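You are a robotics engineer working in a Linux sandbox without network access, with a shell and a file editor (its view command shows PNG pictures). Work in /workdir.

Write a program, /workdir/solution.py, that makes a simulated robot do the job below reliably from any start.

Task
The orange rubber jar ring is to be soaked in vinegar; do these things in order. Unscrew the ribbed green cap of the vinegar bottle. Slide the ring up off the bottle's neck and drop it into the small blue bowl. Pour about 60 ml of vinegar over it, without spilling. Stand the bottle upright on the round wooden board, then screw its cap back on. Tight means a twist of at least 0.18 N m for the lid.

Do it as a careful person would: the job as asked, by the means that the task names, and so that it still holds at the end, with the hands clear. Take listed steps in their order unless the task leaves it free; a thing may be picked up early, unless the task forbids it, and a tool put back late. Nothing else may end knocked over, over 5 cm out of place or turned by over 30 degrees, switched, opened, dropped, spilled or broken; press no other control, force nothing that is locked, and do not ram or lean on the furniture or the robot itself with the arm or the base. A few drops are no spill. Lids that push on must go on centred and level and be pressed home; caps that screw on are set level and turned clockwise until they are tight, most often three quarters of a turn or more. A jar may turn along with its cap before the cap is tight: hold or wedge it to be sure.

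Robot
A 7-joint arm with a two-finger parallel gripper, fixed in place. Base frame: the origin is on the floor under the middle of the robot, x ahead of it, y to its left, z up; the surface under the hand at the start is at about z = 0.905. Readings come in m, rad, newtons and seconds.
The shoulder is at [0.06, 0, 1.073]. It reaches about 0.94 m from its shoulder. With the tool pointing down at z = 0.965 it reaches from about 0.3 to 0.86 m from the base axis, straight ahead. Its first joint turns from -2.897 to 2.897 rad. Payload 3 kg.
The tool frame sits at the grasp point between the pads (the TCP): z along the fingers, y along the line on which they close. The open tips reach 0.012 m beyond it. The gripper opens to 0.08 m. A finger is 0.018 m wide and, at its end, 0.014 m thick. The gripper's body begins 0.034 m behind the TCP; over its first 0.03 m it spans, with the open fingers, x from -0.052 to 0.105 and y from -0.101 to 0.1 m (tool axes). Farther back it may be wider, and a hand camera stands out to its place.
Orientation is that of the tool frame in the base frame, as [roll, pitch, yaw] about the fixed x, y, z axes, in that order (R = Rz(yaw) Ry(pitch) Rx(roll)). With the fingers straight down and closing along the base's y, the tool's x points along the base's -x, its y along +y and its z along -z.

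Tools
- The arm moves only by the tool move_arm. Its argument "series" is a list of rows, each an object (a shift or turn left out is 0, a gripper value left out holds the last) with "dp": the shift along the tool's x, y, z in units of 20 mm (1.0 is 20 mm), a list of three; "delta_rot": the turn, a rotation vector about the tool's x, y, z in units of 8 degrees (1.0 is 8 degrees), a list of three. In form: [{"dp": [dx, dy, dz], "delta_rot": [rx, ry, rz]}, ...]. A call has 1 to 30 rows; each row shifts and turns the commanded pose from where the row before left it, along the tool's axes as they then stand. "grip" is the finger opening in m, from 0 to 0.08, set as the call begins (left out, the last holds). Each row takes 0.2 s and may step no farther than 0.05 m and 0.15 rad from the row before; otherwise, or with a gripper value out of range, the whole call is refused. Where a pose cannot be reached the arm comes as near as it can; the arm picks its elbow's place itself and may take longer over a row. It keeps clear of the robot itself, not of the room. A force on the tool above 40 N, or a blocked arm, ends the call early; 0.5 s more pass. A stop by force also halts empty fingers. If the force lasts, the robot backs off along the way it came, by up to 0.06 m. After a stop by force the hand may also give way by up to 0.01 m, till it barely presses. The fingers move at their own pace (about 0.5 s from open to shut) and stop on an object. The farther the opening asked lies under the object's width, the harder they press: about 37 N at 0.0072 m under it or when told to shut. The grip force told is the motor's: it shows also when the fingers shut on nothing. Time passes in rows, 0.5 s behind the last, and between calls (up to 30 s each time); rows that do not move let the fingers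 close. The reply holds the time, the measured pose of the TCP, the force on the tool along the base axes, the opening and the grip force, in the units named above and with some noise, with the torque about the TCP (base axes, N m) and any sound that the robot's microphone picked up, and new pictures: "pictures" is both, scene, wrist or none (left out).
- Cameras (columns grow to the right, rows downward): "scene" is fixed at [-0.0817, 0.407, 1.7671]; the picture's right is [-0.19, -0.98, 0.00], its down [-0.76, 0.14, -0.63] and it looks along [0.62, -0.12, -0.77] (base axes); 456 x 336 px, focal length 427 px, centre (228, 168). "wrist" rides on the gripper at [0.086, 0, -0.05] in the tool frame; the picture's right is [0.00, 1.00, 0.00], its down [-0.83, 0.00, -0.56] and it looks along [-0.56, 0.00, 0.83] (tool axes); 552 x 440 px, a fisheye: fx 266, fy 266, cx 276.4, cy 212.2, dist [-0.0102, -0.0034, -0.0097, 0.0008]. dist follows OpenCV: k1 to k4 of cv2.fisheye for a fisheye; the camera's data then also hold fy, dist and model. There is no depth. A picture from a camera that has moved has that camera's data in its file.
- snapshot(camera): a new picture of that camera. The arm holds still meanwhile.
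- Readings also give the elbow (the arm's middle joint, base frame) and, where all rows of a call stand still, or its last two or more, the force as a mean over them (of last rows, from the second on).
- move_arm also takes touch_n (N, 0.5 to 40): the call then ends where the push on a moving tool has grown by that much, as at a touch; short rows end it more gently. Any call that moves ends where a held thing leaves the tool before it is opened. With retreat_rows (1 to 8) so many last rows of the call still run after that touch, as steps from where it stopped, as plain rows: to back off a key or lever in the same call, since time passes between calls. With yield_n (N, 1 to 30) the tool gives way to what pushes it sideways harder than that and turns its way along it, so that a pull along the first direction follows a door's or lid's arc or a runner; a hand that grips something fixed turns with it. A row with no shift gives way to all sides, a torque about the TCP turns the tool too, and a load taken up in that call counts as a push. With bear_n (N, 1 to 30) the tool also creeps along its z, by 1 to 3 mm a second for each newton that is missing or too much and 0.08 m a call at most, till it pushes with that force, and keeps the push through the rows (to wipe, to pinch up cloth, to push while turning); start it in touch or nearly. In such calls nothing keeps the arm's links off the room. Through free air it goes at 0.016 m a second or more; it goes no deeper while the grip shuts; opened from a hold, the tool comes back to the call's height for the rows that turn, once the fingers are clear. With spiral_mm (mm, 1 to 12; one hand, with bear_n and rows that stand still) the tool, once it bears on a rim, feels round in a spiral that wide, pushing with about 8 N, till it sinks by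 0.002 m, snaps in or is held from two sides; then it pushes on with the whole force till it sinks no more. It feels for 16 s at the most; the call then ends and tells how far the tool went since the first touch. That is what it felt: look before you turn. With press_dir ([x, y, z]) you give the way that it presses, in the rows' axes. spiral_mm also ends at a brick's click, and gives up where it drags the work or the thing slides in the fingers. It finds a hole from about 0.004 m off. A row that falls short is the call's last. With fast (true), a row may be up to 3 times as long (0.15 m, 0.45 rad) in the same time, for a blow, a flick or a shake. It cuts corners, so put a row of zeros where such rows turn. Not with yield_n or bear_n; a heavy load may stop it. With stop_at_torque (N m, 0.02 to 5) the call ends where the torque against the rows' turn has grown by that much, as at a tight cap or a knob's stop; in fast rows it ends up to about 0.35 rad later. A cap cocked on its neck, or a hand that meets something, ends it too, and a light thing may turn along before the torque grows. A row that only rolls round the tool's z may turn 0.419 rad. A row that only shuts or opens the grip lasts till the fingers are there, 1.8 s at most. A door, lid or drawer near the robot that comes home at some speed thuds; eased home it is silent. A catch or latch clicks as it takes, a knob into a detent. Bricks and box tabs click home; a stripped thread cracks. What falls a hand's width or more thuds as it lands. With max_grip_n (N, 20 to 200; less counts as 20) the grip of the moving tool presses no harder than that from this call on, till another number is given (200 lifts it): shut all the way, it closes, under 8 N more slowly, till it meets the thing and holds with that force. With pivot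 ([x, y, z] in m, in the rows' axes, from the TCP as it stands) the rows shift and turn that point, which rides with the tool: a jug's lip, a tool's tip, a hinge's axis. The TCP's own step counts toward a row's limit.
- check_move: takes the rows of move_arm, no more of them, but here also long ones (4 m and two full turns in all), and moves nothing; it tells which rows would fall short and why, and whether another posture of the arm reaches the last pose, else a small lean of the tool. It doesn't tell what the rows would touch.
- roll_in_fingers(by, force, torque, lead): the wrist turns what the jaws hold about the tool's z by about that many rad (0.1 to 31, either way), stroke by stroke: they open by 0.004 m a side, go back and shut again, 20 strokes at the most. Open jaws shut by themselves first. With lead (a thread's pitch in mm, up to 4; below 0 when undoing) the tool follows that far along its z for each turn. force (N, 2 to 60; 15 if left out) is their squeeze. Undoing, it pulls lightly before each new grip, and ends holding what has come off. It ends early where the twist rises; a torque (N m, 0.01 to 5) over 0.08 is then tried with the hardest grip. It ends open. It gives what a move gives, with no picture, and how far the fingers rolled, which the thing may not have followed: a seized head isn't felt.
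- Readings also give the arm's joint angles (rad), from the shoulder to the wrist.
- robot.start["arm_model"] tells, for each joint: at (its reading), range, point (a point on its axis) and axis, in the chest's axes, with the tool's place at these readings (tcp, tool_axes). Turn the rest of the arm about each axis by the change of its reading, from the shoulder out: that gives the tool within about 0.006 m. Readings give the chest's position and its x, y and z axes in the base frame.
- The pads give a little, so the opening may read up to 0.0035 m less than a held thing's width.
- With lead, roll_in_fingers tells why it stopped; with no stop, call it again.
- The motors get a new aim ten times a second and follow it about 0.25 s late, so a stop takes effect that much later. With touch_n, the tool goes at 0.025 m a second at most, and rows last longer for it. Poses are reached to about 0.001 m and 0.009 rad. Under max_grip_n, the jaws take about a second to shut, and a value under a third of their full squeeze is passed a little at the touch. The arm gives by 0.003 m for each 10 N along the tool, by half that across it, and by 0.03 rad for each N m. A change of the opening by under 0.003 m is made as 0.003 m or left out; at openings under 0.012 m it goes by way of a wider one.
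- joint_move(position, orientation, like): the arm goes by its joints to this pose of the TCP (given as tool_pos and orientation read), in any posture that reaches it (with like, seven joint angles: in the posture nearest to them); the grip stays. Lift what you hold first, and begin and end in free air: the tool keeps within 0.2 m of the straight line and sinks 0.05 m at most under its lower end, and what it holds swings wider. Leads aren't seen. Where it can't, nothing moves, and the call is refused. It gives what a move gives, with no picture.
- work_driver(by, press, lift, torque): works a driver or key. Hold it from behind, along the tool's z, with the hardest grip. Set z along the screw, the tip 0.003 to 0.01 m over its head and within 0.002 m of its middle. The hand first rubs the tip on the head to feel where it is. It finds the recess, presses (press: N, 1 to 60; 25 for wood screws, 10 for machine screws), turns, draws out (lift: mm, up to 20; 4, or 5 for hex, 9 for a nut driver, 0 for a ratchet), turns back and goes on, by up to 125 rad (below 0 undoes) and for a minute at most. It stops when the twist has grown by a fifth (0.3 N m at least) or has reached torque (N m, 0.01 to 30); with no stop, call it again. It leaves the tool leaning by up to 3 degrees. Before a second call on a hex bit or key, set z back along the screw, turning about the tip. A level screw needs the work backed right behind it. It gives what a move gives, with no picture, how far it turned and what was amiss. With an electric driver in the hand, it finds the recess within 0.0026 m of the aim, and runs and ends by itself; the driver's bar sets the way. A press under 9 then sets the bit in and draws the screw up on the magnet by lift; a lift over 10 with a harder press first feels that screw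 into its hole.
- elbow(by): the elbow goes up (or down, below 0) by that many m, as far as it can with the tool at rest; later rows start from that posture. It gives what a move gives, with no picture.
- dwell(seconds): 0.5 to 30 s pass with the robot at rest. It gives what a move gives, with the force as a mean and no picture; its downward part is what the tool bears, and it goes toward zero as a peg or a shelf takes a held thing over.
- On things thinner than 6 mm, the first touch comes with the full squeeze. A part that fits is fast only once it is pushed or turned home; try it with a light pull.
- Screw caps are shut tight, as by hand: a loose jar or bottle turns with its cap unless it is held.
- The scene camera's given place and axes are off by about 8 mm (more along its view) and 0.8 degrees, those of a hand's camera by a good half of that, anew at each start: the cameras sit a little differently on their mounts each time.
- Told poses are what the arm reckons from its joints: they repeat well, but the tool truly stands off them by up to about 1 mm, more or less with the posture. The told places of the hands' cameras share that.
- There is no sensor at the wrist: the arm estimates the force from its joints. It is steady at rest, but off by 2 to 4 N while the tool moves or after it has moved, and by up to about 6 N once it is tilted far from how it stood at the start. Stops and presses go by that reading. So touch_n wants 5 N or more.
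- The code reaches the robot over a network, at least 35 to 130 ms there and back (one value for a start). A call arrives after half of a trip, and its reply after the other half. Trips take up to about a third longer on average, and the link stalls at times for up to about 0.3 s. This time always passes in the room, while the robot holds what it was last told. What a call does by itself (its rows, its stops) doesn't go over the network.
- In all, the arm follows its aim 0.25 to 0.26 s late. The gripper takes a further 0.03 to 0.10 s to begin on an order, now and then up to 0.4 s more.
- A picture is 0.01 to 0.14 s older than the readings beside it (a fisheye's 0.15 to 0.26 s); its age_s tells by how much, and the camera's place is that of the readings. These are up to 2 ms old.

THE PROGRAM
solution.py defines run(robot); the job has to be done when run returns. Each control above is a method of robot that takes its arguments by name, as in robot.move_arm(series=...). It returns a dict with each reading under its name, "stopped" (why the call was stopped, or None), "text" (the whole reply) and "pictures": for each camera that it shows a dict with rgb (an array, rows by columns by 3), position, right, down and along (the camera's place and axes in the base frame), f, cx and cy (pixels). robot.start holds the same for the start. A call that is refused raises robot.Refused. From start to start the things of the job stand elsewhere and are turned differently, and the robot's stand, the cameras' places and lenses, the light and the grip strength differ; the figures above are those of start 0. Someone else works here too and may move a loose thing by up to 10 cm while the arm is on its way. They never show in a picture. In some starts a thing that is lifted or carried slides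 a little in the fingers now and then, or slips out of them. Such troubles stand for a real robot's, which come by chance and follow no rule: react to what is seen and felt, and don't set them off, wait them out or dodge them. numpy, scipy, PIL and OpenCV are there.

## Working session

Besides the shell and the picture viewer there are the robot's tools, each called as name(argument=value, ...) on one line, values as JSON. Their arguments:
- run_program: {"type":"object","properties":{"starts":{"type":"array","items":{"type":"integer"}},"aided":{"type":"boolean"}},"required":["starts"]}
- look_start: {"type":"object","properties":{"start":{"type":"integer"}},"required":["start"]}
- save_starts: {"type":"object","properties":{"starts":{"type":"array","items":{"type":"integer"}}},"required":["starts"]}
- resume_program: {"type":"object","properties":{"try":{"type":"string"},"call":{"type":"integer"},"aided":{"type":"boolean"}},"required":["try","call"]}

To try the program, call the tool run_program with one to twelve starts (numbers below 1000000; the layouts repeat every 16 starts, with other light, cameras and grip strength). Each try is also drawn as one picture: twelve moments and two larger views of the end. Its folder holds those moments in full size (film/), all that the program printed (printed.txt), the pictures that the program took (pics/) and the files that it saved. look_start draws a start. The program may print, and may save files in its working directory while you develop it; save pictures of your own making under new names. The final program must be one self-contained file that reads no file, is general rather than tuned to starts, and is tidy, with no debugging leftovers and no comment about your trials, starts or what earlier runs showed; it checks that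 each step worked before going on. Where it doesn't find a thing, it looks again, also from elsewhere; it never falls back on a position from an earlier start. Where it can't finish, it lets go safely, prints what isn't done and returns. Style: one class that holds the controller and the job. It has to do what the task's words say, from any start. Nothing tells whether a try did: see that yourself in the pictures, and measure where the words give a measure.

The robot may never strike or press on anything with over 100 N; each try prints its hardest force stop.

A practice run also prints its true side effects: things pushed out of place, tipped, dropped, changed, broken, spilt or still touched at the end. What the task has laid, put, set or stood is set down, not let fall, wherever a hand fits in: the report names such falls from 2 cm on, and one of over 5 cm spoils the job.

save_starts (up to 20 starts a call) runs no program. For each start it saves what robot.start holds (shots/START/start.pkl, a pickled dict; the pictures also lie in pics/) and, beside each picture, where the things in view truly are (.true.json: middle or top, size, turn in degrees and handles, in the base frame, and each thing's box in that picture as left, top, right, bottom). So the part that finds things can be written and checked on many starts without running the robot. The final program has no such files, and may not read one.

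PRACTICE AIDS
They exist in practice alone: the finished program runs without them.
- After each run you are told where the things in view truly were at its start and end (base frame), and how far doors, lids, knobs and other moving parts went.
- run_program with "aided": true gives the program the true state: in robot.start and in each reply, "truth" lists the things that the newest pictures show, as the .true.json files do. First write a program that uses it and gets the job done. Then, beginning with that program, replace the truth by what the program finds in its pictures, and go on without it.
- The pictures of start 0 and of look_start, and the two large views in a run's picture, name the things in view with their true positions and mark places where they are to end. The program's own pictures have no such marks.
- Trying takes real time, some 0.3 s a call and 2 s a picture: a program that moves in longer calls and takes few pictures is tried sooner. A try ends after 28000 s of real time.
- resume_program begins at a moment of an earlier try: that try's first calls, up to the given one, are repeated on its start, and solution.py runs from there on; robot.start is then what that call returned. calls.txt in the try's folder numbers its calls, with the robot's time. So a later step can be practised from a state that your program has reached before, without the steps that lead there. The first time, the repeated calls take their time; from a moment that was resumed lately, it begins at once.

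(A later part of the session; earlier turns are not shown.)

```bash
cd /workdir; wc -l src/*.py; cat src/a_head.py src/b_motion.py src/c_plan.py
```

```text
  143 src/a_head.py
   94 src/b_motion.py
  157 src/c_plan.py
  144 src/d1_camera.py
   61 src/d2_things.py
  153 src/d3_find.py
  471 src/e_job.py
    3 src/f_tail.py
   95 src/z_dev.py
 1321 total
"""Soaks a jar ring in vinegar.

The robot unscrews the bottle's cap, slides the ring off the neck into the bowl, pours 60 ml over it,
stands the bottle on the board and screws the cap back on. Lengths are in metres, angles in radians.
"""
import itertools

import cv2
import numpy as np
from scipy.optimize import least_squares
from scipy.spatial import cKDTree
from scipy.spatial.transform import Rotation

UP = np.array([0.0, 0.0, 1.0])
DEG = np.pi / 180
OUTWARD = np.array([[np.cos(k * 5 * DEG), np.sin(k * 5 * DEG), 0.0] for k in range(72)])

# The things of the job. Heights count from what the thing stands on.
TABLE_GUESS = 0.905
BOTTLE_R, BOTTLE_H, SHOULDER_H = 0.033, 0.233, 0.175
BAND_R, BAND_SEAT = 0.0152, 0.216       # the green band that stays on the neck
CAP_R, CAP_H, CAP_SEAT = 0.016, 0.018, 0.218
RING_R, RING_HOLE_R, RING_SEAT = 0.030, 0.023, 0.1725
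BOWL_R, BOWL_H = 0.065, 0.066
BOARD_R, BOARD_H = 0.075, 0.014

# Vinegar in the bowl: its amount in ml, the radius and height of its edge, and how much it yellows the bowl's floor.
FILLS = np.array([(0, 0.0, 0.009, 0.0), (3, 0.026, 0.012, 0.07), (15, 0.0345, 0.0166, 0.22), (35, 0.0404, 0.0212, 0.33),
                  (58, 0.0441, 0.0255, 0.43), (74, 0.0464, 0.0281, 0.5), (98, 0.049, 0.0315, 0.59),
                  (141, 0.0518, 0.0371, 0.75)]).T

# The hand as spheres in the tool frame: x, y, z, radius.
FINGER_SPHERES = [(0, y, z, 0.012) for y in (-0.047, 0.047) for z in (0.0, -0.02)]
HAND_SPHERES = [(0, y, -0.068, 0.035) for y in (-0.068, -0.025, 0.025, 0.068)] + [
    (0.045, 0, -0.07, 0.033), (0.083, 0, -0.062, 0.027), (0, 0, -0.13, 0.055), (0, 0, -0.19, 0.055),
    (0, 0, -0.25, 0.055)]

# Round parts: the tint that shows them, the slope of a faint edge, and whether the tint rises outward at each radius.
GREEN, BLUE, LIGHT = 0, 1, 2
CIRCLES = {
    'ring': (GREEN, 25.0, {RING_R: 1, RING_HOLE_R: -1}),
    'band': (GREEN, 40.0, {0.0165: -1, 0.013: 1}),
    'bowl': (BLUE, 12.0, {BOWL_R + 0.001: -1}),
    'board': (LIGHT, 10.0, {BOARD_R: -1}),
}

ENOUGH = {'cap': 0.5, 'ring': 0.35, 'band': 0.36, 'bowl': 0.42, 'board': 0.3}   # the least fit that counts as seen

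GRASP_H = 0.115         # where the fingers take the bottle's body
GRASP_BACK = 0.003      # how far short of the bottle's axis they stay
RING_GRIP = 0.0375      # the opening that holds the ring once it gives
THREAD_RISE = 0.003     # how far the cap rises on its thread
HARD, GENTLE = 33.5, 12.0   # presses on the cap in N; the hard one keeps the bottle's foot from turning
STIFFNESS = 4500.0      # N per m, no less than the arm's
LEANS = ((0, 0, 200), (10, 180, 140), (18, 180, 130), (18, 180, 100), (30, 0, 100), (38, 0, 100), (38, 0, 80),
         (45, 0, 80), (45, 0, 60), (45, 0, 45))     # ways to hold the cap: tilt, roll and stroke in degrees
LEAST_WIDTH = {'cap': 0.014, 'bottle': 0.05}
WANTED_ML = 60.0
READY_TIP, FIRST_TIP, LAST_TIP = 60 * DEG, 69 * DEG, 97 * DEG   # the brim-full bottle begins to run after the second


def turn(vector):
    """The rotation matrix of a rotation vector."""
    return Rotation.from_rotvec(vector).as_matrix()


def unturn(matrix):
    """The rotation vector of a rotation matrix."""
    return Rotation.from_matrix(matrix).as_rotvec()


def way(heading):
    """The level unit vector with this heading."""
    return np.array([np.cos(heading), np.sin(heading), 0.0])


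def attitude(heading, tilt, roll=0.0):
    """Tool axes whose z leans by tilt from straight down toward heading; at roll 0 the camera is on top."""
    z = way(heading) * np.sin(tilt) - UP * np.cos(tilt)
    x = way(heading) * np.cos(tilt) + UP * np.sin(tilt)
    return np.column_stack([x, np.cross(z, x), z]) @ turn([0, 0, roll])


def cap_hold(tilt):
    """How high over the cap's lower edge a hand of this tilt takes it, so that the fingertips stay above that edge."""
    return 0.012 * np.cos(tilt) + 0.009 * np.sin(tilt) + 0.0025


def roll_pitch_yaw(matrix):
    """Angles about the fixed axes, well defined also for a level tool."""
    yaw = np.arctan2(matrix[1, 0], matrix[0, 0]) if np.hypot(matrix[0, 0], matrix[1, 0]) > 1e-6 else 0.0
    rest = turn([0, 0, -yaw]) @ matrix
    return [float(np.arctan2(-rest[1, 2], rest[1, 1])), float(np.arctan2(-rest[2, 0], rest[0, 0])), float(yaw)]


def between(start, end, step, swing):
    """The poses after start on the straight way to end, at most step and swing apart."""
    (p0, r0), (p1, r1) = start, end
    spin = unturn(r0.T @ r1)
    count = max(1, int(np.ceil(max(np.linalg.norm(p1 - p0) / step, np.linalg.norm(spin) / swing) - 1e-9)))
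    return [(p0 + (p1 - p0) * k / count, r0 @ turn(spin * k / count)) for k in range(1, count + 1)]


def at(place, height):
    """The point at this height over a place."""
    return np.array([place[0], place[1], height])


def level_grid(middle, reach, cell):
    """A square of points round middle, x growing with the rows and y with the columns."""
    steps = np.arange(-round(reach / cell), round(reach / cell) + 1) * cell
    return middle + np.stack(np.meshgrid(steps, steps, [0.0], indexing='ij'), -1)[:, :, 0]


def level_hit(origins, rays, height):
    """Where rays meet the level plane at this height."""
    return origins + rays * ((height - origins[..., 2]) / rays[..., 2])[..., None]


def ramp(values, zero, one):
    return np.clip((values - zero) / (one - zero), 0, 1)


def blur(image, sigma):
    return cv2.GaussianBlur(image, (0, 0), sigma)


def apart(a, b):
    """The level distance between two places."""
    return float(np.hypot(a[0] - b[0], a[1] - b[1]))


def shifted(lines, count):
    """Each line's values so many places farther out."""
    return lines[:, np.clip(np.arange(lines.shape[1]) + count, 0, lines.shape[1] - 1)]


def green_edge(colours, tints, cell):
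    """Along each line, how much like the outer edge of something green each place is."""
    step, gap = max(1, round(0.0004 / cell)), max(1, round(0.0013 / cell))
    change = np.linalg.norm(shifted(colours, step) - shifted(colours, -step), axis=2)
    change *= np.clip((shifted(tints[..., 0], -gap) - shifted(tints[..., 0], gap) - 0.1) / 0.25, 0, 1)
    return change / np.maximum(change.max(1, keepdims=True), 10)


class Job:
    """The controller and the job. A step that goes wrong raises RuntimeError and is taken up again."""

    def __init__(self, robot):
        self.robot = robot
        self.load_arm(robot.start)
        self.note(robot.start)
        self.aim = (self.p, self.r)     # the pose last commanded
        self.table = TABLE_GUESS
        self.mount = np.zeros(6)        # how far the wrist camera sits off its told pose
        self.scene_error = np.zeros(3)  # how far off the scene camera sees things on the table
        self.wood = {}                  # the tints of wood, for each camera
        self.place = {}                 # where the foot of each thing was last seen
        self.bare = np.empty((0, 3))    # places on the bare table
        self.tall = None                # places where other things rise high over it
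        self.marks = ('cap', 'ring')    # the parts by which the bottle is known now
        self.held = None
        self.lean = None                # how the hand takes the cap: tilt, roll, stroke
        self.swung = 0.0                # how much of the stroke is used up
        self.ring_off = False
        self.dry_tint = None            # the tint of the bowl's floor before the pour
        self.tip = FIRST_TIP            # how far the bottle has been tipped

    # ------------------------------------------------------------------ moving

    def note(self, reply):
        self.reply = reply
        self.p = np.array(reply['tool_pos'])
        self.r = Rotation.from_euler('xyz', reply['orientation']).as_matrix()
        self.q = np.array(reply['joint angles'])
        self.width = reply['grip_width']
        return reply

    def follow(self, poses, **options):
        """Runs the tool through these poses, a row for each, and tells whether it got to the last one."""
        for first in range(0, len(poses), 30):
            rows = []
            for p, r in poses[first:first + 30]:
                rows.append({'dp': (self.aim[1].T @ (p - self.aim[0]) / 0.02).tolist(),
                             'delta_rot': (unturn(self.aim[1].T @ r) / (8 * DEG)).tolist()})
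                self.aim = (p, r)
            reply = self.note(self.robot.move_arm(series=rows, **options))
            stop = reply['stopped'] or ('out of reach' if 'out of reach' in reply['text'] else '')
            if stop:
                touched = 'as much as was asked' in stop
                self.aim = (self.p, self.aim[1] if touched else self.r)
                if touched or (self.held == 'ring' and 'left the tool' in stop):
                    return False
                raise RuntimeError(f'the arm was stopped: {stop}')
            if self.held in LEAST_WIDTH and self.width < LEAST_WIDTH[self.held]:
                raise RuntimeError(f'the {self.held} left the fingers')
        return True

    def go(self, *poses, step=0.04, swing=0.14, **options):
        """Goes through poses that may lie far apart, on straight lines."""
        return self.follow([pose for a, b in zip((self.aim, *poses), poses) for pose in between(a, b, step, swing)],
                           **options)

    def shift(self, vector, **options):
        return self.go((self.aim[0] + vector, self.aim[1]), **options)

    def go_exactly(self, pose):
        """Goes to a pose in free air and takes up what the arm is left short of it."""
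        self.go(pose, step=0.02)
        if np.linalg.norm(self.p - pose[0]) > 0.0006:
            self.aim = (self.p, self.aim[1])
            self.go(pose, step=0.02)

    def lower(self, depth, newtons=6):
        """Goes slowly down, this far at most, and tells whether it ended at a touch."""
        return not self.shift(-depth * UP, touch_n=newtons)

    def grip(self, opening):
        self.follow([self.aim], grip=opening)
        return self.width

    def travel(self, paths, meant=()):
        """Goes to the first pose of the best of these paths and gives its index, or None if none will do."""
        chosen = self.choose(paths, meant)
        if chosen is None:
            return None
        index, route = chosen
        ps, rs, _, _ = self.forward(route)
        ps[-1], rs[-1] = paths[index][0]
        for q, p, r in zip(route, ps, rs):
            self.note(self.robot.joint_move(position=p.tolist(), orientation=roll_pitch_yaw(r), like=q.tolist()))
            self.aim = (p, r)
            if self.reply['stopped']:
                self.aim = (self.p, self.r)
                raise RuntimeError(f'the arm was stopped: {self.reply["stopped"]}')
        return index

    # ------------------------------------------------------------------ kinematics and planning

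    def load_arm(self, start):
        model, chest = start['arm_model'], np.array(start['chest position'])
        self.rest = np.array(model['at'])
        self.limits = np.array(model['range']).T
        self.pivots = np.array(model['point']) + chest
        self.axes = np.array(model['axis']) / np.linalg.norm(model['axis'], axis=1)[:, None]
        self.rest_p = np.array(model['tcp']) + chest
        self.rest_r = turn(unturn(np.array(model['tool_axes']).T))
        self.shoulder = self.pivots[1]

    def bearing(self, place):
        return np.arctan2(place[1] - self.shoulder[1], place[0] - self.shoulder[0])

    def forward(self, q):
        """Tool positions, tool axes, joint points and joint axes for a stack of postures."""
        rot, shift = np.tile(np.eye(3), (len(q), 1, 1)), np.zeros((len(q), 3))
        points, axes = np.empty((len(q), 7, 3)), np.empty((len(q), 7, 3))
        for i in range(7):
            points[:, i], axes[:, i] = rot @ self.pivots[i] + shift, rot @ self.axes[i]
            cross = np.cross(np.eye(3), self.axes[i])
            angle = (q[:, i] - self.rest[i])[:, None, None]
            rot = rot @ (np.eye(3) + np.sin(angle) * cross + (1 - np.cos(angle)) * (cross @ cross))
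            shift = points[:, i] - rot @ self.pivots[i]
        return rot @ self.rest_p + shift, rot @ self.rest_r, points, axes

    def solve(self, q, p, r, rounds):
        """Least-change inverse kinematics for a stack of poses: postures, errors left and dexterity."""
        for k in range(rounds + 1):
            now_p, now_r, points, axes = self.forward(q)
            error = np.concatenate([p - now_p, 0.3 * unturn(r @ now_r.transpose(0, 2, 1))], 1)
            jacobian = np.concatenate([np.cross(axes, now_p[:, None] - points), 0.3 * axes], 2)
            square = jacobian.transpose(0, 2, 1) @ jacobian
            if k < rounds:
                change = (jacobian @ np.linalg.solve(square + 1e-4 * np.eye(6), error[..., None]))[..., 0]
                change *= np.minimum(1, 0.5 / (np.abs(change).max(1, keepdims=True) + 1e-9))
                q = np.clip(q + change, *self.limits)
        return q, np.linalg.norm(error, axis=1), np.sqrt(np.abs(np.linalg.eigvalsh(square)[:, 0]))

    def obstacles(self):
        """What stands on the table, as named upright cylinders: place, radius, top."""
        shapes = {'bottle': [(BOTTLE_R, SHOULDER_H), (CAP_R, CAP_SEAT + CAP_H)], 'bowl': [(BOWL_R, BOWL_H)],
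                  'board': [(BOARD_R, BOARD_H)], 'cap': [(CAP_R, CAP_H)], 'ring': []}
        return [(name, place, radius, place[2] + height) for name, place in self.place.items() if name != self.held
                for radius, height in shapes[name]]

    def held_spheres(self):
        if self.held == 'bottle':
            return ([(h - GRASP_H, 0, GRASP_BACK, BOTTLE_R) for h in (0.03, 0.07, 0.11, 0.14)]
                    + [(h - GRASP_H, 0, GRASP_BACK, 0.02) for h in (0.18, 0.22)])
        return {'cap': [(0, 0, 0.004, 0.02)], 'ring': [(0, 0, 0, 0.038)]}.get(self.held, [])

    def clearance(self, q, meant=()):
        """The least gap of arm, hand and held thing for a stack of postures.

        The hand may come close to what is named in meant; the arm never may.
        """
        p, r, points, axes = self.forward(q)
        tips = np.array(FINGER_SPHERES + self.held_spheres())
        hand = np.vstack([tips, HAND_SPHERES])
        elbow, wrist = points[:, 3], points[:, 4]
        arm = np.stack([elbow, (elbow + wrist) / 2, wrist + 0.05 * axes[:, 5], wrist - 0.05 * axes[:, 5]], 1)
        centres = np.concatenate([p[:, None] + hand[:, :3] @ r.transpose(0, 2, 1), arm], 1)
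        radii = np.concatenate([hand[:, 3], [0.09, 0.075, 0.068, 0.068]])
        gaps = centres[..., 2] - radii - self.table
        if 'table' in meant:
            gaps[:, :len(tips)] = 1.0
        for name, place, radius, top in self.obstacles():
            side = np.linalg.norm(centres[..., :2] - place[:2], axis=-1) - radius
            gap = np.hypot(np.maximum(side, 0), np.maximum(centres[..., 2] - top, 0)) - radii
            if name in meant:
                gap[:, :len(tips) + 6] = 1.0
            gaps = np.minimum(gaps, gap)
        if self.tall is not None:
            # Stereo places these less surely, so they make a way dear long before they bar it.
            gap = self.tall.query(centres)[0] - radii - 0.015
            gaps = np.minimum(gaps, 0.012 + np.maximum(0.5 * gap, 0.1 * gap))
        return gaps.min(1)

    def seeds(self, place):
        bearing = self.bearing(place)
        return np.array([self.q] + [[bearing - 0.5 * swivel, 0.4, swivel, 1.6, forearm, 1.4, hand]
                                    for swivel in (-0.8, 0.0, 0.8) for forearm in (-1.4, 0.0, 1.4)
                                    for hand in (-2.6, -0.8, 1.0)])

    def rate(self, paths, meant=()):
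        """Ranks the ways to run through any of these equally long lists of poses.

        Gives (cost, index of the path, first posture, last posture), cheapest first.
        """
        seeds = self.seeds(paths[0][0][0])
        ps = np.array([[p for p, _ in path] for path in paths])
        rs = np.array([[r for _, r in path] for path in paths])
        index = np.repeat(np.arange(len(paths)), len(seeds))
        first, error, _ = self.solve(np.tile(seeds, (len(paths), 1)), ps[index, 0], rs[index, 0], 16)
        keep = error < 1e-3
        first, index = first[keep], index[keep]
        q, cost = first, np.zeros(len(first))
        for k in range(ps.shape[1]):
            if not len(q):
                return []
            q, error, dexterity = self.solve(q, ps[index, k], rs[index, k], 3)
            room = np.minimum(q - self.limits[0], self.limits[1] - q)
            room[:, 3] = np.minimum(room[:, 3], q[:, 3] - 0.5)
            gap = self.clearance(q, meant)
            elbow = self.forward(q)[2][:, 3, 2] - self.shoulder[2]
            cost = np.maximum(cost, 2 * np.exp(-room / 0.15).sum(1) + 3 * np.exp(-np.maximum(gap, 0) / 0.02)
                              + 0.04 / (dexterity + 1e-3) + 0.5 * np.exp(-elbow / 0.1) + 3 * np.maximum(0, -0.3 - q[:, 1]))
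            keep = (error < 1e-3) & (room.min(1) > 0.08) & (gap > 0.008) & (q[:, 1] > -0.75) & (elbow > 0.05)
            q, first, index, cost = q[keep], first[keep], index[keep], cost[keep]
        return [(cost[i], index[i], first[i], q[i]) for i in np.argsort(cost)]

    def raised(self, q, rise):
        """The posture near q that holds the tool so much higher and a little nearer."""
        p, r, _, _ = self.forward(q[None])
        return self.solve(q[None], p + rise * (UP - 0.3 * way(self.bearing(p[0]))), r, 8)[0][0]

    def leg(self, start, goal, least_gap):
        """The stops of a clear move by the joints from start to goal, or None."""
        line = np.linspace(start, goal, 25)
        ps, rs, _, _ = self.forward(line)
        if self.clearance(line).min() < least_gap or (self.held == 'bottle' and rs[:, 2, 0].min() < np.cos(20 * DEG)):
            return None
        for stops in ([24], [12, 24], [6, 12, 18, 24]):
            parts = [ps[a:b + 1] for a, b in zip([0] + stops, stops)]
            if all(np.linalg.norm(part - np.linspace(part[0], part[-1], len(part)), axis=1).max() < 0.15
                   and part[:, 2].min() > min(part[0, 2], part[-1, 2]) - 0.035 for part in parts):
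                return list(line[stops])
        return None

    def route(self, start, goal):
        """Postures that lead from start to goal clear of everything, going higher where they must, or None."""
        least_gap = min(0.03, self.clearance(np.array([start, goal])).min() - 0.003)
        for rises in ({}, {0.5: 0.1}, {0: 0.2}, {1: 0.2}, {0.5: 0.22}, {0: 0.2, 1: 0.2},
                      {0: 0.2, 0.5: 0.3, 1: 0.2}):
            vias = [self.raised(start + share * (goal - start), rise) for share, rise in rises.items()]
            legs = [self.leg(a, b, least_gap) for a, b in zip([start] + vias, vias + [goal])]
            if all(legs):
                return np.array(sum(legs, []))
        return None

    def choose(self, paths, meant=()):
        """The best path that the arm can get to from where it is: its index and the route, or None.

        With the open bottle in the hand the forearm cannot roll over to the other side.
        """
        reluctance = 0.3 if self.held == 'bottle' else 0.1
        ranked = [(cost + reluctance * np.abs(first - self.q).max(), index, first)
                  for cost, index, first, _ in self.rate(paths, meant)
                  if self.held != 'bottle' or first[4] * self.q[4] > 0]
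        for _, index, first in sorted(ranked, key=lambda item: item[0])[:60]:
            route = self.route(self.q, first)
            if route is not None:
                return index, route
        return None
```

```bash
cd /workdir; cat src/d1_camera.py src/d2_things.py
```

```text
    # ------------------------------------------------------------------ cameras

    def look(self):
        """A new picture of the wrist camera, taken once the arm has settled."""
        self.follow([self.aim] * 2, pictures='wrist')
        return self.tagged(self.reply['pictures']['wrist'])

    def tagged(self, picture):
        """A wrist picture together with the hand's state, which tells what the hand hides in it."""
        return dict(picture, hand=(self.p, self.r, self.width))

    def eye(self, picture, mount=None):
        """Where a picture's camera stands, and its axes as rows."""
        place, axes = np.array(picture['position']), np.array([picture['right'], picture['down'], picture['along']])
        if 'hand' not in picture:
            return place, axes
        mount = self.mount if mount is None else mount
        return place + mount[:3] @ axes, turn(mount[3:6]) @ axes

    def pixels(self, picture, points):
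        """Where points show in a picture, and whether they are in view and not behind the hand."""
        place, axes = self.eye(picture)
        x, y, z = np.moveaxis((points - place) @ axes.T, -1, 0)
        if picture.get('model') == 'fisheye':
            off = np.hypot(x, y) + 1e-12
            angle = np.arctan2(off, z)
            scale = angle * np.polyval([*picture['dist'][::-1], 1], angle ** 2) / off
            seen = angle < 1.02
        else:
            scale, seen = 1 / np.maximum(z, 1e-3), z > 0
        u, v = picture['cx'] + picture['f'] * scale * x, picture['cy'] + picture.get('fy', picture['f']) * scale * y
        rows, columns = picture['rgb'].shape[:2]
        seen &= (u > 1) & (u < columns - 2) & (v > 1) & (v < rows - 2)
        if 'hand' in picture:
            p, r, width = picture['hand']
            origin, ray = (place - p) @ r, (points - place) @ r
            share = -origin[0] / np.minimum(ray[..., 0], -1e-6)
            side, ahead = np.abs(origin[1] + share * ray[..., 1]) - width / 2, origin[2] + share * ray[..., 2]
            seen &= ~((share < 1.1) & ((ahead < -0.022) | ((ahead < 0.022) & (side > -0.006) & (side < 0.036))))
        return u.astype(np.float32), v.astype(np.float32), seen

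    def sample(self, picture, points, image=None):
        """The colours (or the values of an image made from the picture) at a grid of points, and which are seen."""
        u, v, seen = self.pixels(picture, points)
        image = picture['rgb'].astype(np.float32) if image is None else image
        return cv2.remap(image, u, v, cv2.INTER_LINEAR, borderMode=cv2.BORDER_REPLICATE), seen

    def grain(self, picture, grid):
        """The fine pattern of what lies on a level grid, and where it is seen steeply enough."""
        grey, seen = self.sample(picture, grid, np.log(picture['rgb'].mean(2, dtype=np.float32) + 10))
        ray = grid - self.eye(picture)[0]
        seen &= np.hypot(ray[..., 0], ray[..., 1]) < -1.3 * ray[..., 2]
        fine = blur(grey, 1.0) - blur(grey, 4.0)
        return fine / np.sqrt(blur(fine ** 2, 8.0) + 0.006 ** 2), seen

    def matches(self, pictures, middle, reach):
        """Patches of the table that two of the pictures share: their indices, the two places and the sharpness."""
        cell, half = 0.0016, 14
        grid = level_grid(at(middle, self.table), 0.36, cell)
        slack = int(reach / cell) + 1
        grains = [self.grain(picture, grid) for picture in pictures]
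        inner = [cv2.erode(seen.astype(np.uint8), np.ones((2 * half + 3,) * 2), borderValue=0) for _, seen in grains]
        stations = range(half + slack, len(grid) - half - slack, 22)
        found = []
        for a, b in itertools.combinations(range(len(pictures)), 2):
            for i, j in itertools.product(stations, stations):
                if not (inner[a][i, j] and inner[b][i, j]):
                    continue
                patch = grains[a][0][i - half:i + half + 1, j - half:j + half + 1]
                wide = half + slack
                fit = cv2.matchTemplate(grains[b][0][i - wide:i + wide + 1, j - wide:j + wide + 1], patch,
                                        cv2.TM_CCOEFF_NORMED)
                row, column = np.unravel_index(fit.argmax(), fit.shape)
                if fit[row, column] < 0.7 or not (0 < row < 2 * slack and 0 < column < 2 * slack):
                    continue
                n = fit[row - 1:row + 2, column - 1:column + 2].astype(float)
                skew = (n[0, 2] + n[2, 0] - n[0, 0] - n[2, 2]) / 4
                bend = np.array([[2 * n[1, 1] - n[0, 1] - n[2, 1], skew], [skew, 2 * n[1, 1] - n[1, 0] - n[1, 2]]])
                bend += 1e-3 * np.eye(2)
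                if np.linalg.eigvalsh(bend)[0] > 1e-3:
                    rest = np.linalg.solve(bend, [n[2, 1] - n[0, 1], n[1, 2] - n[1, 0]]) / 2
                    shift = (np.array([row, column]) - slack + np.clip(rest, -1, 1)) * cell
                    found.append((a, b, grid[i, j], grid[i, j] + [*shift, 0], np.linalg.cholesky(bend / 0.2)))
        return found

    def calibrate(self, pictures, middle):
        """Finds how the wrist camera sits, and the table's height, by making the table's grain agree between views.

        Gives the places where it agrees, which are bare table, or None if they are too few.
        """
        usual, spread = np.append(np.zeros(6), TABLE_GUESS), np.array([0.008] * 3 + [0.01] * 4)
        for reach, scales in ((0.035, (0.006, 0.003, 0.0015)), (0.008, (0.001, 0.0006, 0.0006))):
            found = self.matches(pictures, middle, reach)
            if len(found) < 60:
                return None
            a, b, first, second, sharpness = (np.array(column) for column in zip(*found))
            places, axes = (np.array(column) for column in zip(*map(self.eye, pictures)))
            sight = np.einsum('nij,nj->ni', axes[a], first - places[a])

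            def misfit(x):
                """How far each patch, carried from its first view to its second, lands from where it was found."""
                new_places, new_axes = (np.array(column) for column in zip(*(self.eye(each, x) for each in pictures)))
                spot = level_hit(new_places[a], np.einsum('nij,ni->nj', new_axes[a], sight), x[6])
                ray = np.einsum('nij,nj->ni', (axes.transpose(0, 2, 1) @ new_axes)[b], spot - new_places[b])
                return np.einsum('nij,ni->nj', sharpness, (level_hit(places[b], ray, self.table) - second)[:, :2])

            x = np.append(self.mount, self.table)
            for scale in scales:
                weight = 0.3 / np.hypot(scale, np.linalg.norm(misfit(x), axis=1, keepdims=True) ** 2 / scale)
                x = least_squares(lambda x: np.append(weight * misfit(x), (x - usual) / spread), x, x_scale=spread,
                                  max_nfev=3).x
            agree = np.linalg.norm(misfit(x), axis=1) < 0.001
            self.mount, self.table = x[:6], x[6]
        return first[agree] if agree.sum() >= 50 else None

    def tall_things(self, pictures):
        """Places where something rises high over the table, by stereo along a row of side-looking pictures."""
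        greys = [np.log(picture['rgb'].mean(2, dtype=np.float32) + 10) for picture in pictures]
        nearness = np.arange(0.2, 5.0, 0.09)
        found = []
        for k in range(len(pictures) - 1):
            place = (self.eye(pictures[k])[0] + self.eye(pictures[k + 1])[0]) / 2
            along = self.eye(pictures[k])[1][2] + self.eye(pictures[k + 1])[1][2]
            rise, heading = np.meshgrid(np.arange(-0.6, 0.27, 0.005), np.arange(-0.6, 0.6, 0.005), indexing='ij')
            heading += np.arctan2(along[1], along[0])
            rays = np.dstack([np.cos(heading), np.sin(heading), rise])
            fits = []
            for near in nearness:
                (a, seen_a), (b, seen_b) = (self.sample(pictures[i], place + rays / near, greys[i]) for i in (k, k + 1))
                a, b = np.gradient(a, axis=1), np.gradient(b, axis=1)
                fits.append(2 * blur(a * b * (seen_a & seen_b), 2.5) / (blur(a * a + b * b, 2.5) + 0.03 ** 2))
            fits = np.array(fits)
            best = fits.argmax(0)
            rival = np.where(np.abs(np.arange(len(nearness))[:, None, None] - best) > 3, fits, 0).max(0)
            found.append((place + rays / nearness[best][..., None])[(fits.max(0) > 0.7) & (fits.max(0) > rival + 0.25)])
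        points = np.concatenate(found)
        points = points[(points[:, 2] > self.table + 0.12) & (np.linalg.norm(points - self.shoulder, axis=1) < 1.2)]
        cells, counts = np.unique(np.rint(points / 0.03), axis=0, return_counts=True)
        cells = cells[counts >= 12] * 0.03
        for place, radius in ((self.place['bottle'], 0.09), (pictures[0]['hand'][0], 0.25)):
            cells = cells[np.linalg.norm(cells[:, :2] - place[:2], axis=1) > radius]
        cells = cells[(np.linalg.norm(cells[:, None] - cells, axis=2) < 0.075).sum(1) >= 4]
        return cKDTree(cells) if len(cells) else None

    # ------------------------------------------------------------------ finding things

    def tints(self, picture):
        """How much greener than red, and how much bluer than the rest, each pixel is than the wood of the room."""
        if 'tints' not in picture:
            red, green, blue = np.moveaxis(picture['rgb'].astype(np.float32) + 12, -1, 0)
            tints = np.log(np.dstack([green / red, 2 * blue / (red + green), red + green + blue]))
            key = 'hand' in picture
            if key not in self.wood:
                woody = (red > 70) & (red < 255) & (tints[..., BLUE] < np.percentile(tints[red > 70, BLUE], 70))
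                self.wood[key] = np.median(tints[woody], axis=0)
            picture['tints'] = tints - self.wood[key]
        return picture['tints']

    def evidence(self, part, picture, middle, reach, cell):
        """Level maps round middle: how well a part fits at each place, and what share of it would be seen there."""
        radius = max(CIRCLES[part][2]) if part in CIRCLES else CAP_R
        margin = round((radius + 0.018) / cell)
        grid = level_grid(middle, (round(reach / cell) + margin) * cell, cell)
        tints, seen = self.sample(picture, grid, self.tints(picture))
        ray = grid - self.eye(picture)[0]
        seen &= np.hypot(ray[..., 0], ray[..., 1]) < -2.5 * ray[..., 2]
        offsets = level_grid(np.zeros(3), margin * cell, cell)
        distance = np.linalg.norm(offsets, axis=2) + 1e-9

        def mean(image, low, high, factor=1.0):
            zone = ramp(distance, low - cell, low) * ramp(distance, high + cell, high)
            total = cv2.filter2D(np.float32(image * seen), -1, np.float32(zone * factor / zone.sum()))
            return total[margin:-margin, margin:-margin]

        if part not in CIRCLES:
            green = ramp(tints[..., GREEN], 0.25, 0.5) * ramp(tints[..., BLUE], 0.6, 0.4)
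            return mean(green, 0, 0.013) - mean(green, 0.026, 0.032), mean(1.0, 0, 0.013)
        channel, faint, edges = CIRCLES[part]
        slope = np.gradient(blur(tints[..., channel], 0.7), cell)
        size = np.sqrt(slope[0] ** 2 + slope[1] ** 2 + faint ** 2)
        fit = sum(sense * mean(slope[k] / size, r, r, offsets[..., k] / distance) for r, sense in edges.items()
                  for k in (0, 1)) / len(edges)
        if part == 'board':
            # Wood on wood: its edge may run either way in the light, and its tint is the table's.
            slope, outward = (slope[0] + 1j * slope[1]) / size, (offsets[..., 0] + 1j * offsets[..., 1]) / distance
            fit = 0.3 * fit + 0.7 * sum(mean(take(slope ** 2), radius, radius, take(outward ** 2))
                                        for take in (np.real, np.imag))
            fit *= ramp(mean(tints[..., BLUE], 0.055, 0.07) - mean(tints[..., BLUE], 0.08, 0.09), 0.25, 0.08)
        return fit, mean(1.0, radius, radius)

    def outline(self, picture, place, radius, heights, reach):
        """Where near a place the outline of an upright green cylinder between these heights fits best."""
        facing = OUTWARD @ (self.eye(picture)[0] - place) > radius
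        cell, slack = reach / 14, 0.001
        offsets = np.arange(-1.5 * reach - slack - 8 * cell, 1.5 * reach + slack + 8 * cell, cell)
        points = place + UP * np.where(facing, *heights)[:, None, None] + OUTWARD[:, None] * (radius + offsets)[:, None]
        colours, seen = self.sample(picture, points)
        edges = green_edge(colours, self.sample(picture, points, self.tints(picture))[0], cell) * seen
        shifts = level_grid(np.zeros(3), reach, cell).reshape(-1, 3)
        growths = np.linspace(-slack, slack, 2 * int(slack / cell) + 1)
        index = np.rint(((shifts @ OUTWARD.T)[:, None] + growths[:, None] - offsets[0]) / cell).astype(int)
        score = edges[np.arange(len(OUTWARD)), index].mean(2)
        weight = np.maximum(score - 0.9 * score.max(), 1e-12).sum(1)
        return place + weight @ shifts / weight.sum()
```

```bash
cd /workdir; cat src/d3_find.py
```

```text
    def parts(self, name):
        """The parts by which a thing is known, and their heights over its foot."""
        if name == 'bottle':
            return {part: {'cap': CAP_SEAT + 0.008, 'ring': RING_SEAT, 'band': BAND_SEAT}[part] for part in self.marks}
        return {name: {'bowl': BOWL_H, 'board': BOARD_H, 'cap': 0.008, 'ring': 0.003}[name]}

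    def spot(self, name, pictures, middle, reach):
        """Where near middle a thing fits the pictures best, and how well: 1 is enough."""
        cell = 0.001 if reach < 0.2 else 0.002
        scores = []
        for part, height in self.parts(name).items():
            fit, seen = np.sum([self.evidence(part, picture, middle + UP * height, reach, cell)
                                for picture in pictures], axis=0)
            scores.append(fit / (seen + 0.25 * np.sqrt(len(pictures))) / ENOUGH[part])
        score, grid = np.mean(scores, axis=0), level_grid(middle, reach, cell)
        best = np.unravel_index(score.argmax(), score.shape)
        weight = np.maximum(score - 0.85 * score[best], 1e-12) * (np.linalg.norm(grid - grid[best], axis=2) < 0.008)
        return np.tensordot(weight, grid, 2) / weight.sum(), score[best]

    def see(self, name, picture):
        """Finds a thing again in a picture, at or near its last place, and tells whether it showed."""
        for reach in (0.015, 0.13):
            place, score = self.spot(name, [picture], self.place[name], reach)
            if score >= 1 and apart(place, self.place[name]) < reach - 0.005:
                self.place[name] = place
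                return True
        return False

    def seems_moved(self, name):
        """Whether the scene camera shows a thing away from its place."""
        expected = self.place[name] + self.scene_error
        place, score = self.spot(name, [self.robot.snapshot(camera='scene')['pictures']['scene']], expected, 0.13)
        return score >= 1 and apart(place, expected) > 0.02

    def sight(self, name, picture):
        """Where the axis of the cap, or of the bare neck, stands by its outline."""
        if name == 'cap':
            radius, heights = CAP_R, (0.0, CAP_H)
        elif 'cap' in self.marks:
            radius, heights = CAP_R, (BAND_SEAT - 0.0015, CAP_SEAT + CAP_H - 0.0015)
        else:
            radius, heights = BAND_R, (BAND_SEAT - 0.002, BAND_SEAT + 0.0015)
        place = self.place[name]
        for reach in (0.008, 0.003):
            place = self.outline(picture, place, radius, heights, reach)
        return place

    def fix_axis(self, name, pictures):
        """Fixes that axis from pictures taken alike from several sides. The camera's error turns with the hand, so it
        is solved for too: the unknowns are x, y and the errors along and across the view."""
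        rows, values = [[0, 0, 0.12, 0], [0, 0, 0, 0.5]], [0, 0]
        for picture in pictures:
            place = self.sight(name, picture)
            along = (place - self.eye(picture)[0])[:2] / apart(place, self.eye(picture)[0])
            across = np.array([-along[1], along[0]])
            rows += [0.5 * np.append(along, [1, 0]), np.append(across, [0, 1])]
            values += [0.5 * along @ place[:2], across @ place[:2]]
        self.place[name] = at(np.linalg.lstsq(rows, values, rcond=None)[0], self.place[name][2])

    def in_sight(self, picture, points, image):
        """The values of an image at points inside the bowl, and which of them show through its mouth."""
        values, seen = self.sample(picture, points, image)
        eye, rim = self.eye(picture)[0], self.place['bowl'] + UP * BOWL_H
        return values, seen & (np.linalg.norm(level_hit(eye, points - eye, rim[2]) - rim, axis=2) < BOWL_R - 0.005)

    def floor_tint(self, picture):
        """How blue the bowl's floor looks where the ring does not lie on it."""
        tints, seen = self.in_sight(picture, level_grid(self.place['bowl'] + 0.013 * UP, 0.02, 0.001), self.tints(picture))
        seen &= cv2.dilate(np.uint8(tints[..., GREEN] < -0.1), np.ones((5, 5))) == 0
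        if seen.sum() < 50:
            raise RuntimeError('the floor of the bowl does not show')
        return np.median(tints[seen, BLUE])

    def amount_by_edge(self, picture):
        """How many ml the edge of the vinegar in the bowl tells, or None where no clear edge shows beyond the ring."""
        amounts = np.arange(26, 141)
        radii, heights = (np.interp(amounts, FILLS[0], row)[:, None, None] for row in FILLS[1:3])
        (inner, seen), (outer, _) = (
            self.in_sight(picture, self.place['bowl'] + UP * heights + OUTWARD * (radii + side), self.tints(picture))
            for side in (-0.0012, 0.0012))
        score = (np.tanh((outer - inner)[..., LIGHT] / 0.25) * seen).sum(1) / (seen.sum(1) + 10)
        weight = np.maximum(score - 0.85 * score.max(), 0) * (np.abs(amounts - amounts[score.argmax()]) < 12)
        return weight @ amounts / weight.sum() if score.max() > 0.5 else None

    def overlook(self, bearing, views):
        """Pictures from high over the table at this bearing, for each (tilt, side) of the views that can be reached."""
        hover = at(self.shoulder + 0.52 * way(bearing), self.table + 0.36)
        return [self.look() for tilt, side in views
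                if self.travel([[(hover, attitude(bearing + side * DEG, tilt * DEG, np.pi))]]) is not None]

    def search(self, name):
        """Looks for a thing from several places, with both cameras."""
        last = at(self.place.get(name, self.shoulder + 0.6 * way(self.bearing(self.p))), self.table)
        for offset in (0.0, -0.5, 0.5):
            bearing = self.bearing(last) + offset
            if self.held == 'bottle':
                hover = at(self.shoulder + 0.55 * way(bearing), self.table + 0.3)
                pictures = [self.look() for side in (-90, -45, 0, 45, 90)
                            if self.travel([[(hover, attitude(bearing + side * DEG, 90 * DEG))]]) is not None]
            else:
                pictures = self.overlook(bearing, [(0, 90), (0, 0), (0, -90)])
            pictures.append(self.robot.snapshot(camera='scene')['pictures']['scene'])
            place, score = max((self.spot(name, [picture], last, 0.45) for picture in pictures), key=lambda x: x[1])
            if score >= 1:
                self.place[name] = place
                return
        raise RuntimeError(f'the {name} is not to be seen')

    def survey(self):
        """Learns how the wrist camera sits, where the things stand, where the table is bare and what else is tall."""
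        start, names = self.robot.start['pictures'], ('bottle', 'bowl', 'board')
        first = dict(start['wrist'], hand=(self.p, self.r, self.width))
        ahead = at(self.shoulder + 0.5 * way(self.bearing(self.p)), self.table)
        guesses = [self.spot(name, [start['scene']], ahead, 0.6) for name in names]
        middle = np.mean([place for place, score in guesses if score >= 1] or [ahead], axis=0)
        for offset in (0.0, 0.3, -0.3):
            bearing = self.bearing(middle) + offset
            down = self.overlook(bearing, [(0, 90), (0, 0), (0, -90)])
            slanting = self.overlook(bearing, [(30, side) for side in range(-80, 101, 36)])
            middle = self.shoulder + 0.6 * way(bearing)
            bare = self.calibrate([first] + down + slanting, middle)
            if bare is not None:
                break
        else:
            raise RuntimeError('the table does not show clearly')
        for name in names:
            place, score = self.spot(name, down + slanting, at(middle, self.table), 0.55)
            if score >= 1:
                self.place[name] = place
            else:
                self.search(name)
        self.scene_error = np.median([place - self.place[name] for name, (place, _) in zip(names, guesses)], axis=0)
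        self.scene_error[2] = 0.0
        self.tall = self.tall_things(slanting)
        self.bare = self.wooden(bare, down + slanting)

    def wooden(self, places, pictures):
        """Those of these places on the table that have the tint of wood and lie amid others like them."""
        places = np.array([at(place, self.table) for place in np.unique(places.round(3), axis=0)])
        tints, seen = zip(*(self.sample(picture, places[None], self.tints(picture)) for picture in pictures))
        off = np.abs(np.concatenate(tints)[..., :2]).max(2)
        places = places[np.ma.median(np.ma.array(off, mask=~np.concatenate(seen)), axis=0).filled(1.0) < 0.17]
        around = np.array([0.07 * way(heading) for heading in np.arange(8) * np.pi / 4])
        return places[cKDTree(places).query(places[:, None] + around)[0].max(1) < 0.04]

    def free_places(self):
        """Places on the bare table, best first: away from the things and well within reach."""
        def merit(place):
            gap = min(apart(place, other) - radius for _, other, radius, _ in self.obstacles())
            return min(gap, 0.15) - 0.5 * max(0.0, abs(apart(place, self.shoulder) - 0.57) - 0.08) - 0.05 * apart(
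                place, self.p)
        return sorted(self.bare, key=merit, reverse=True)[:30]
```

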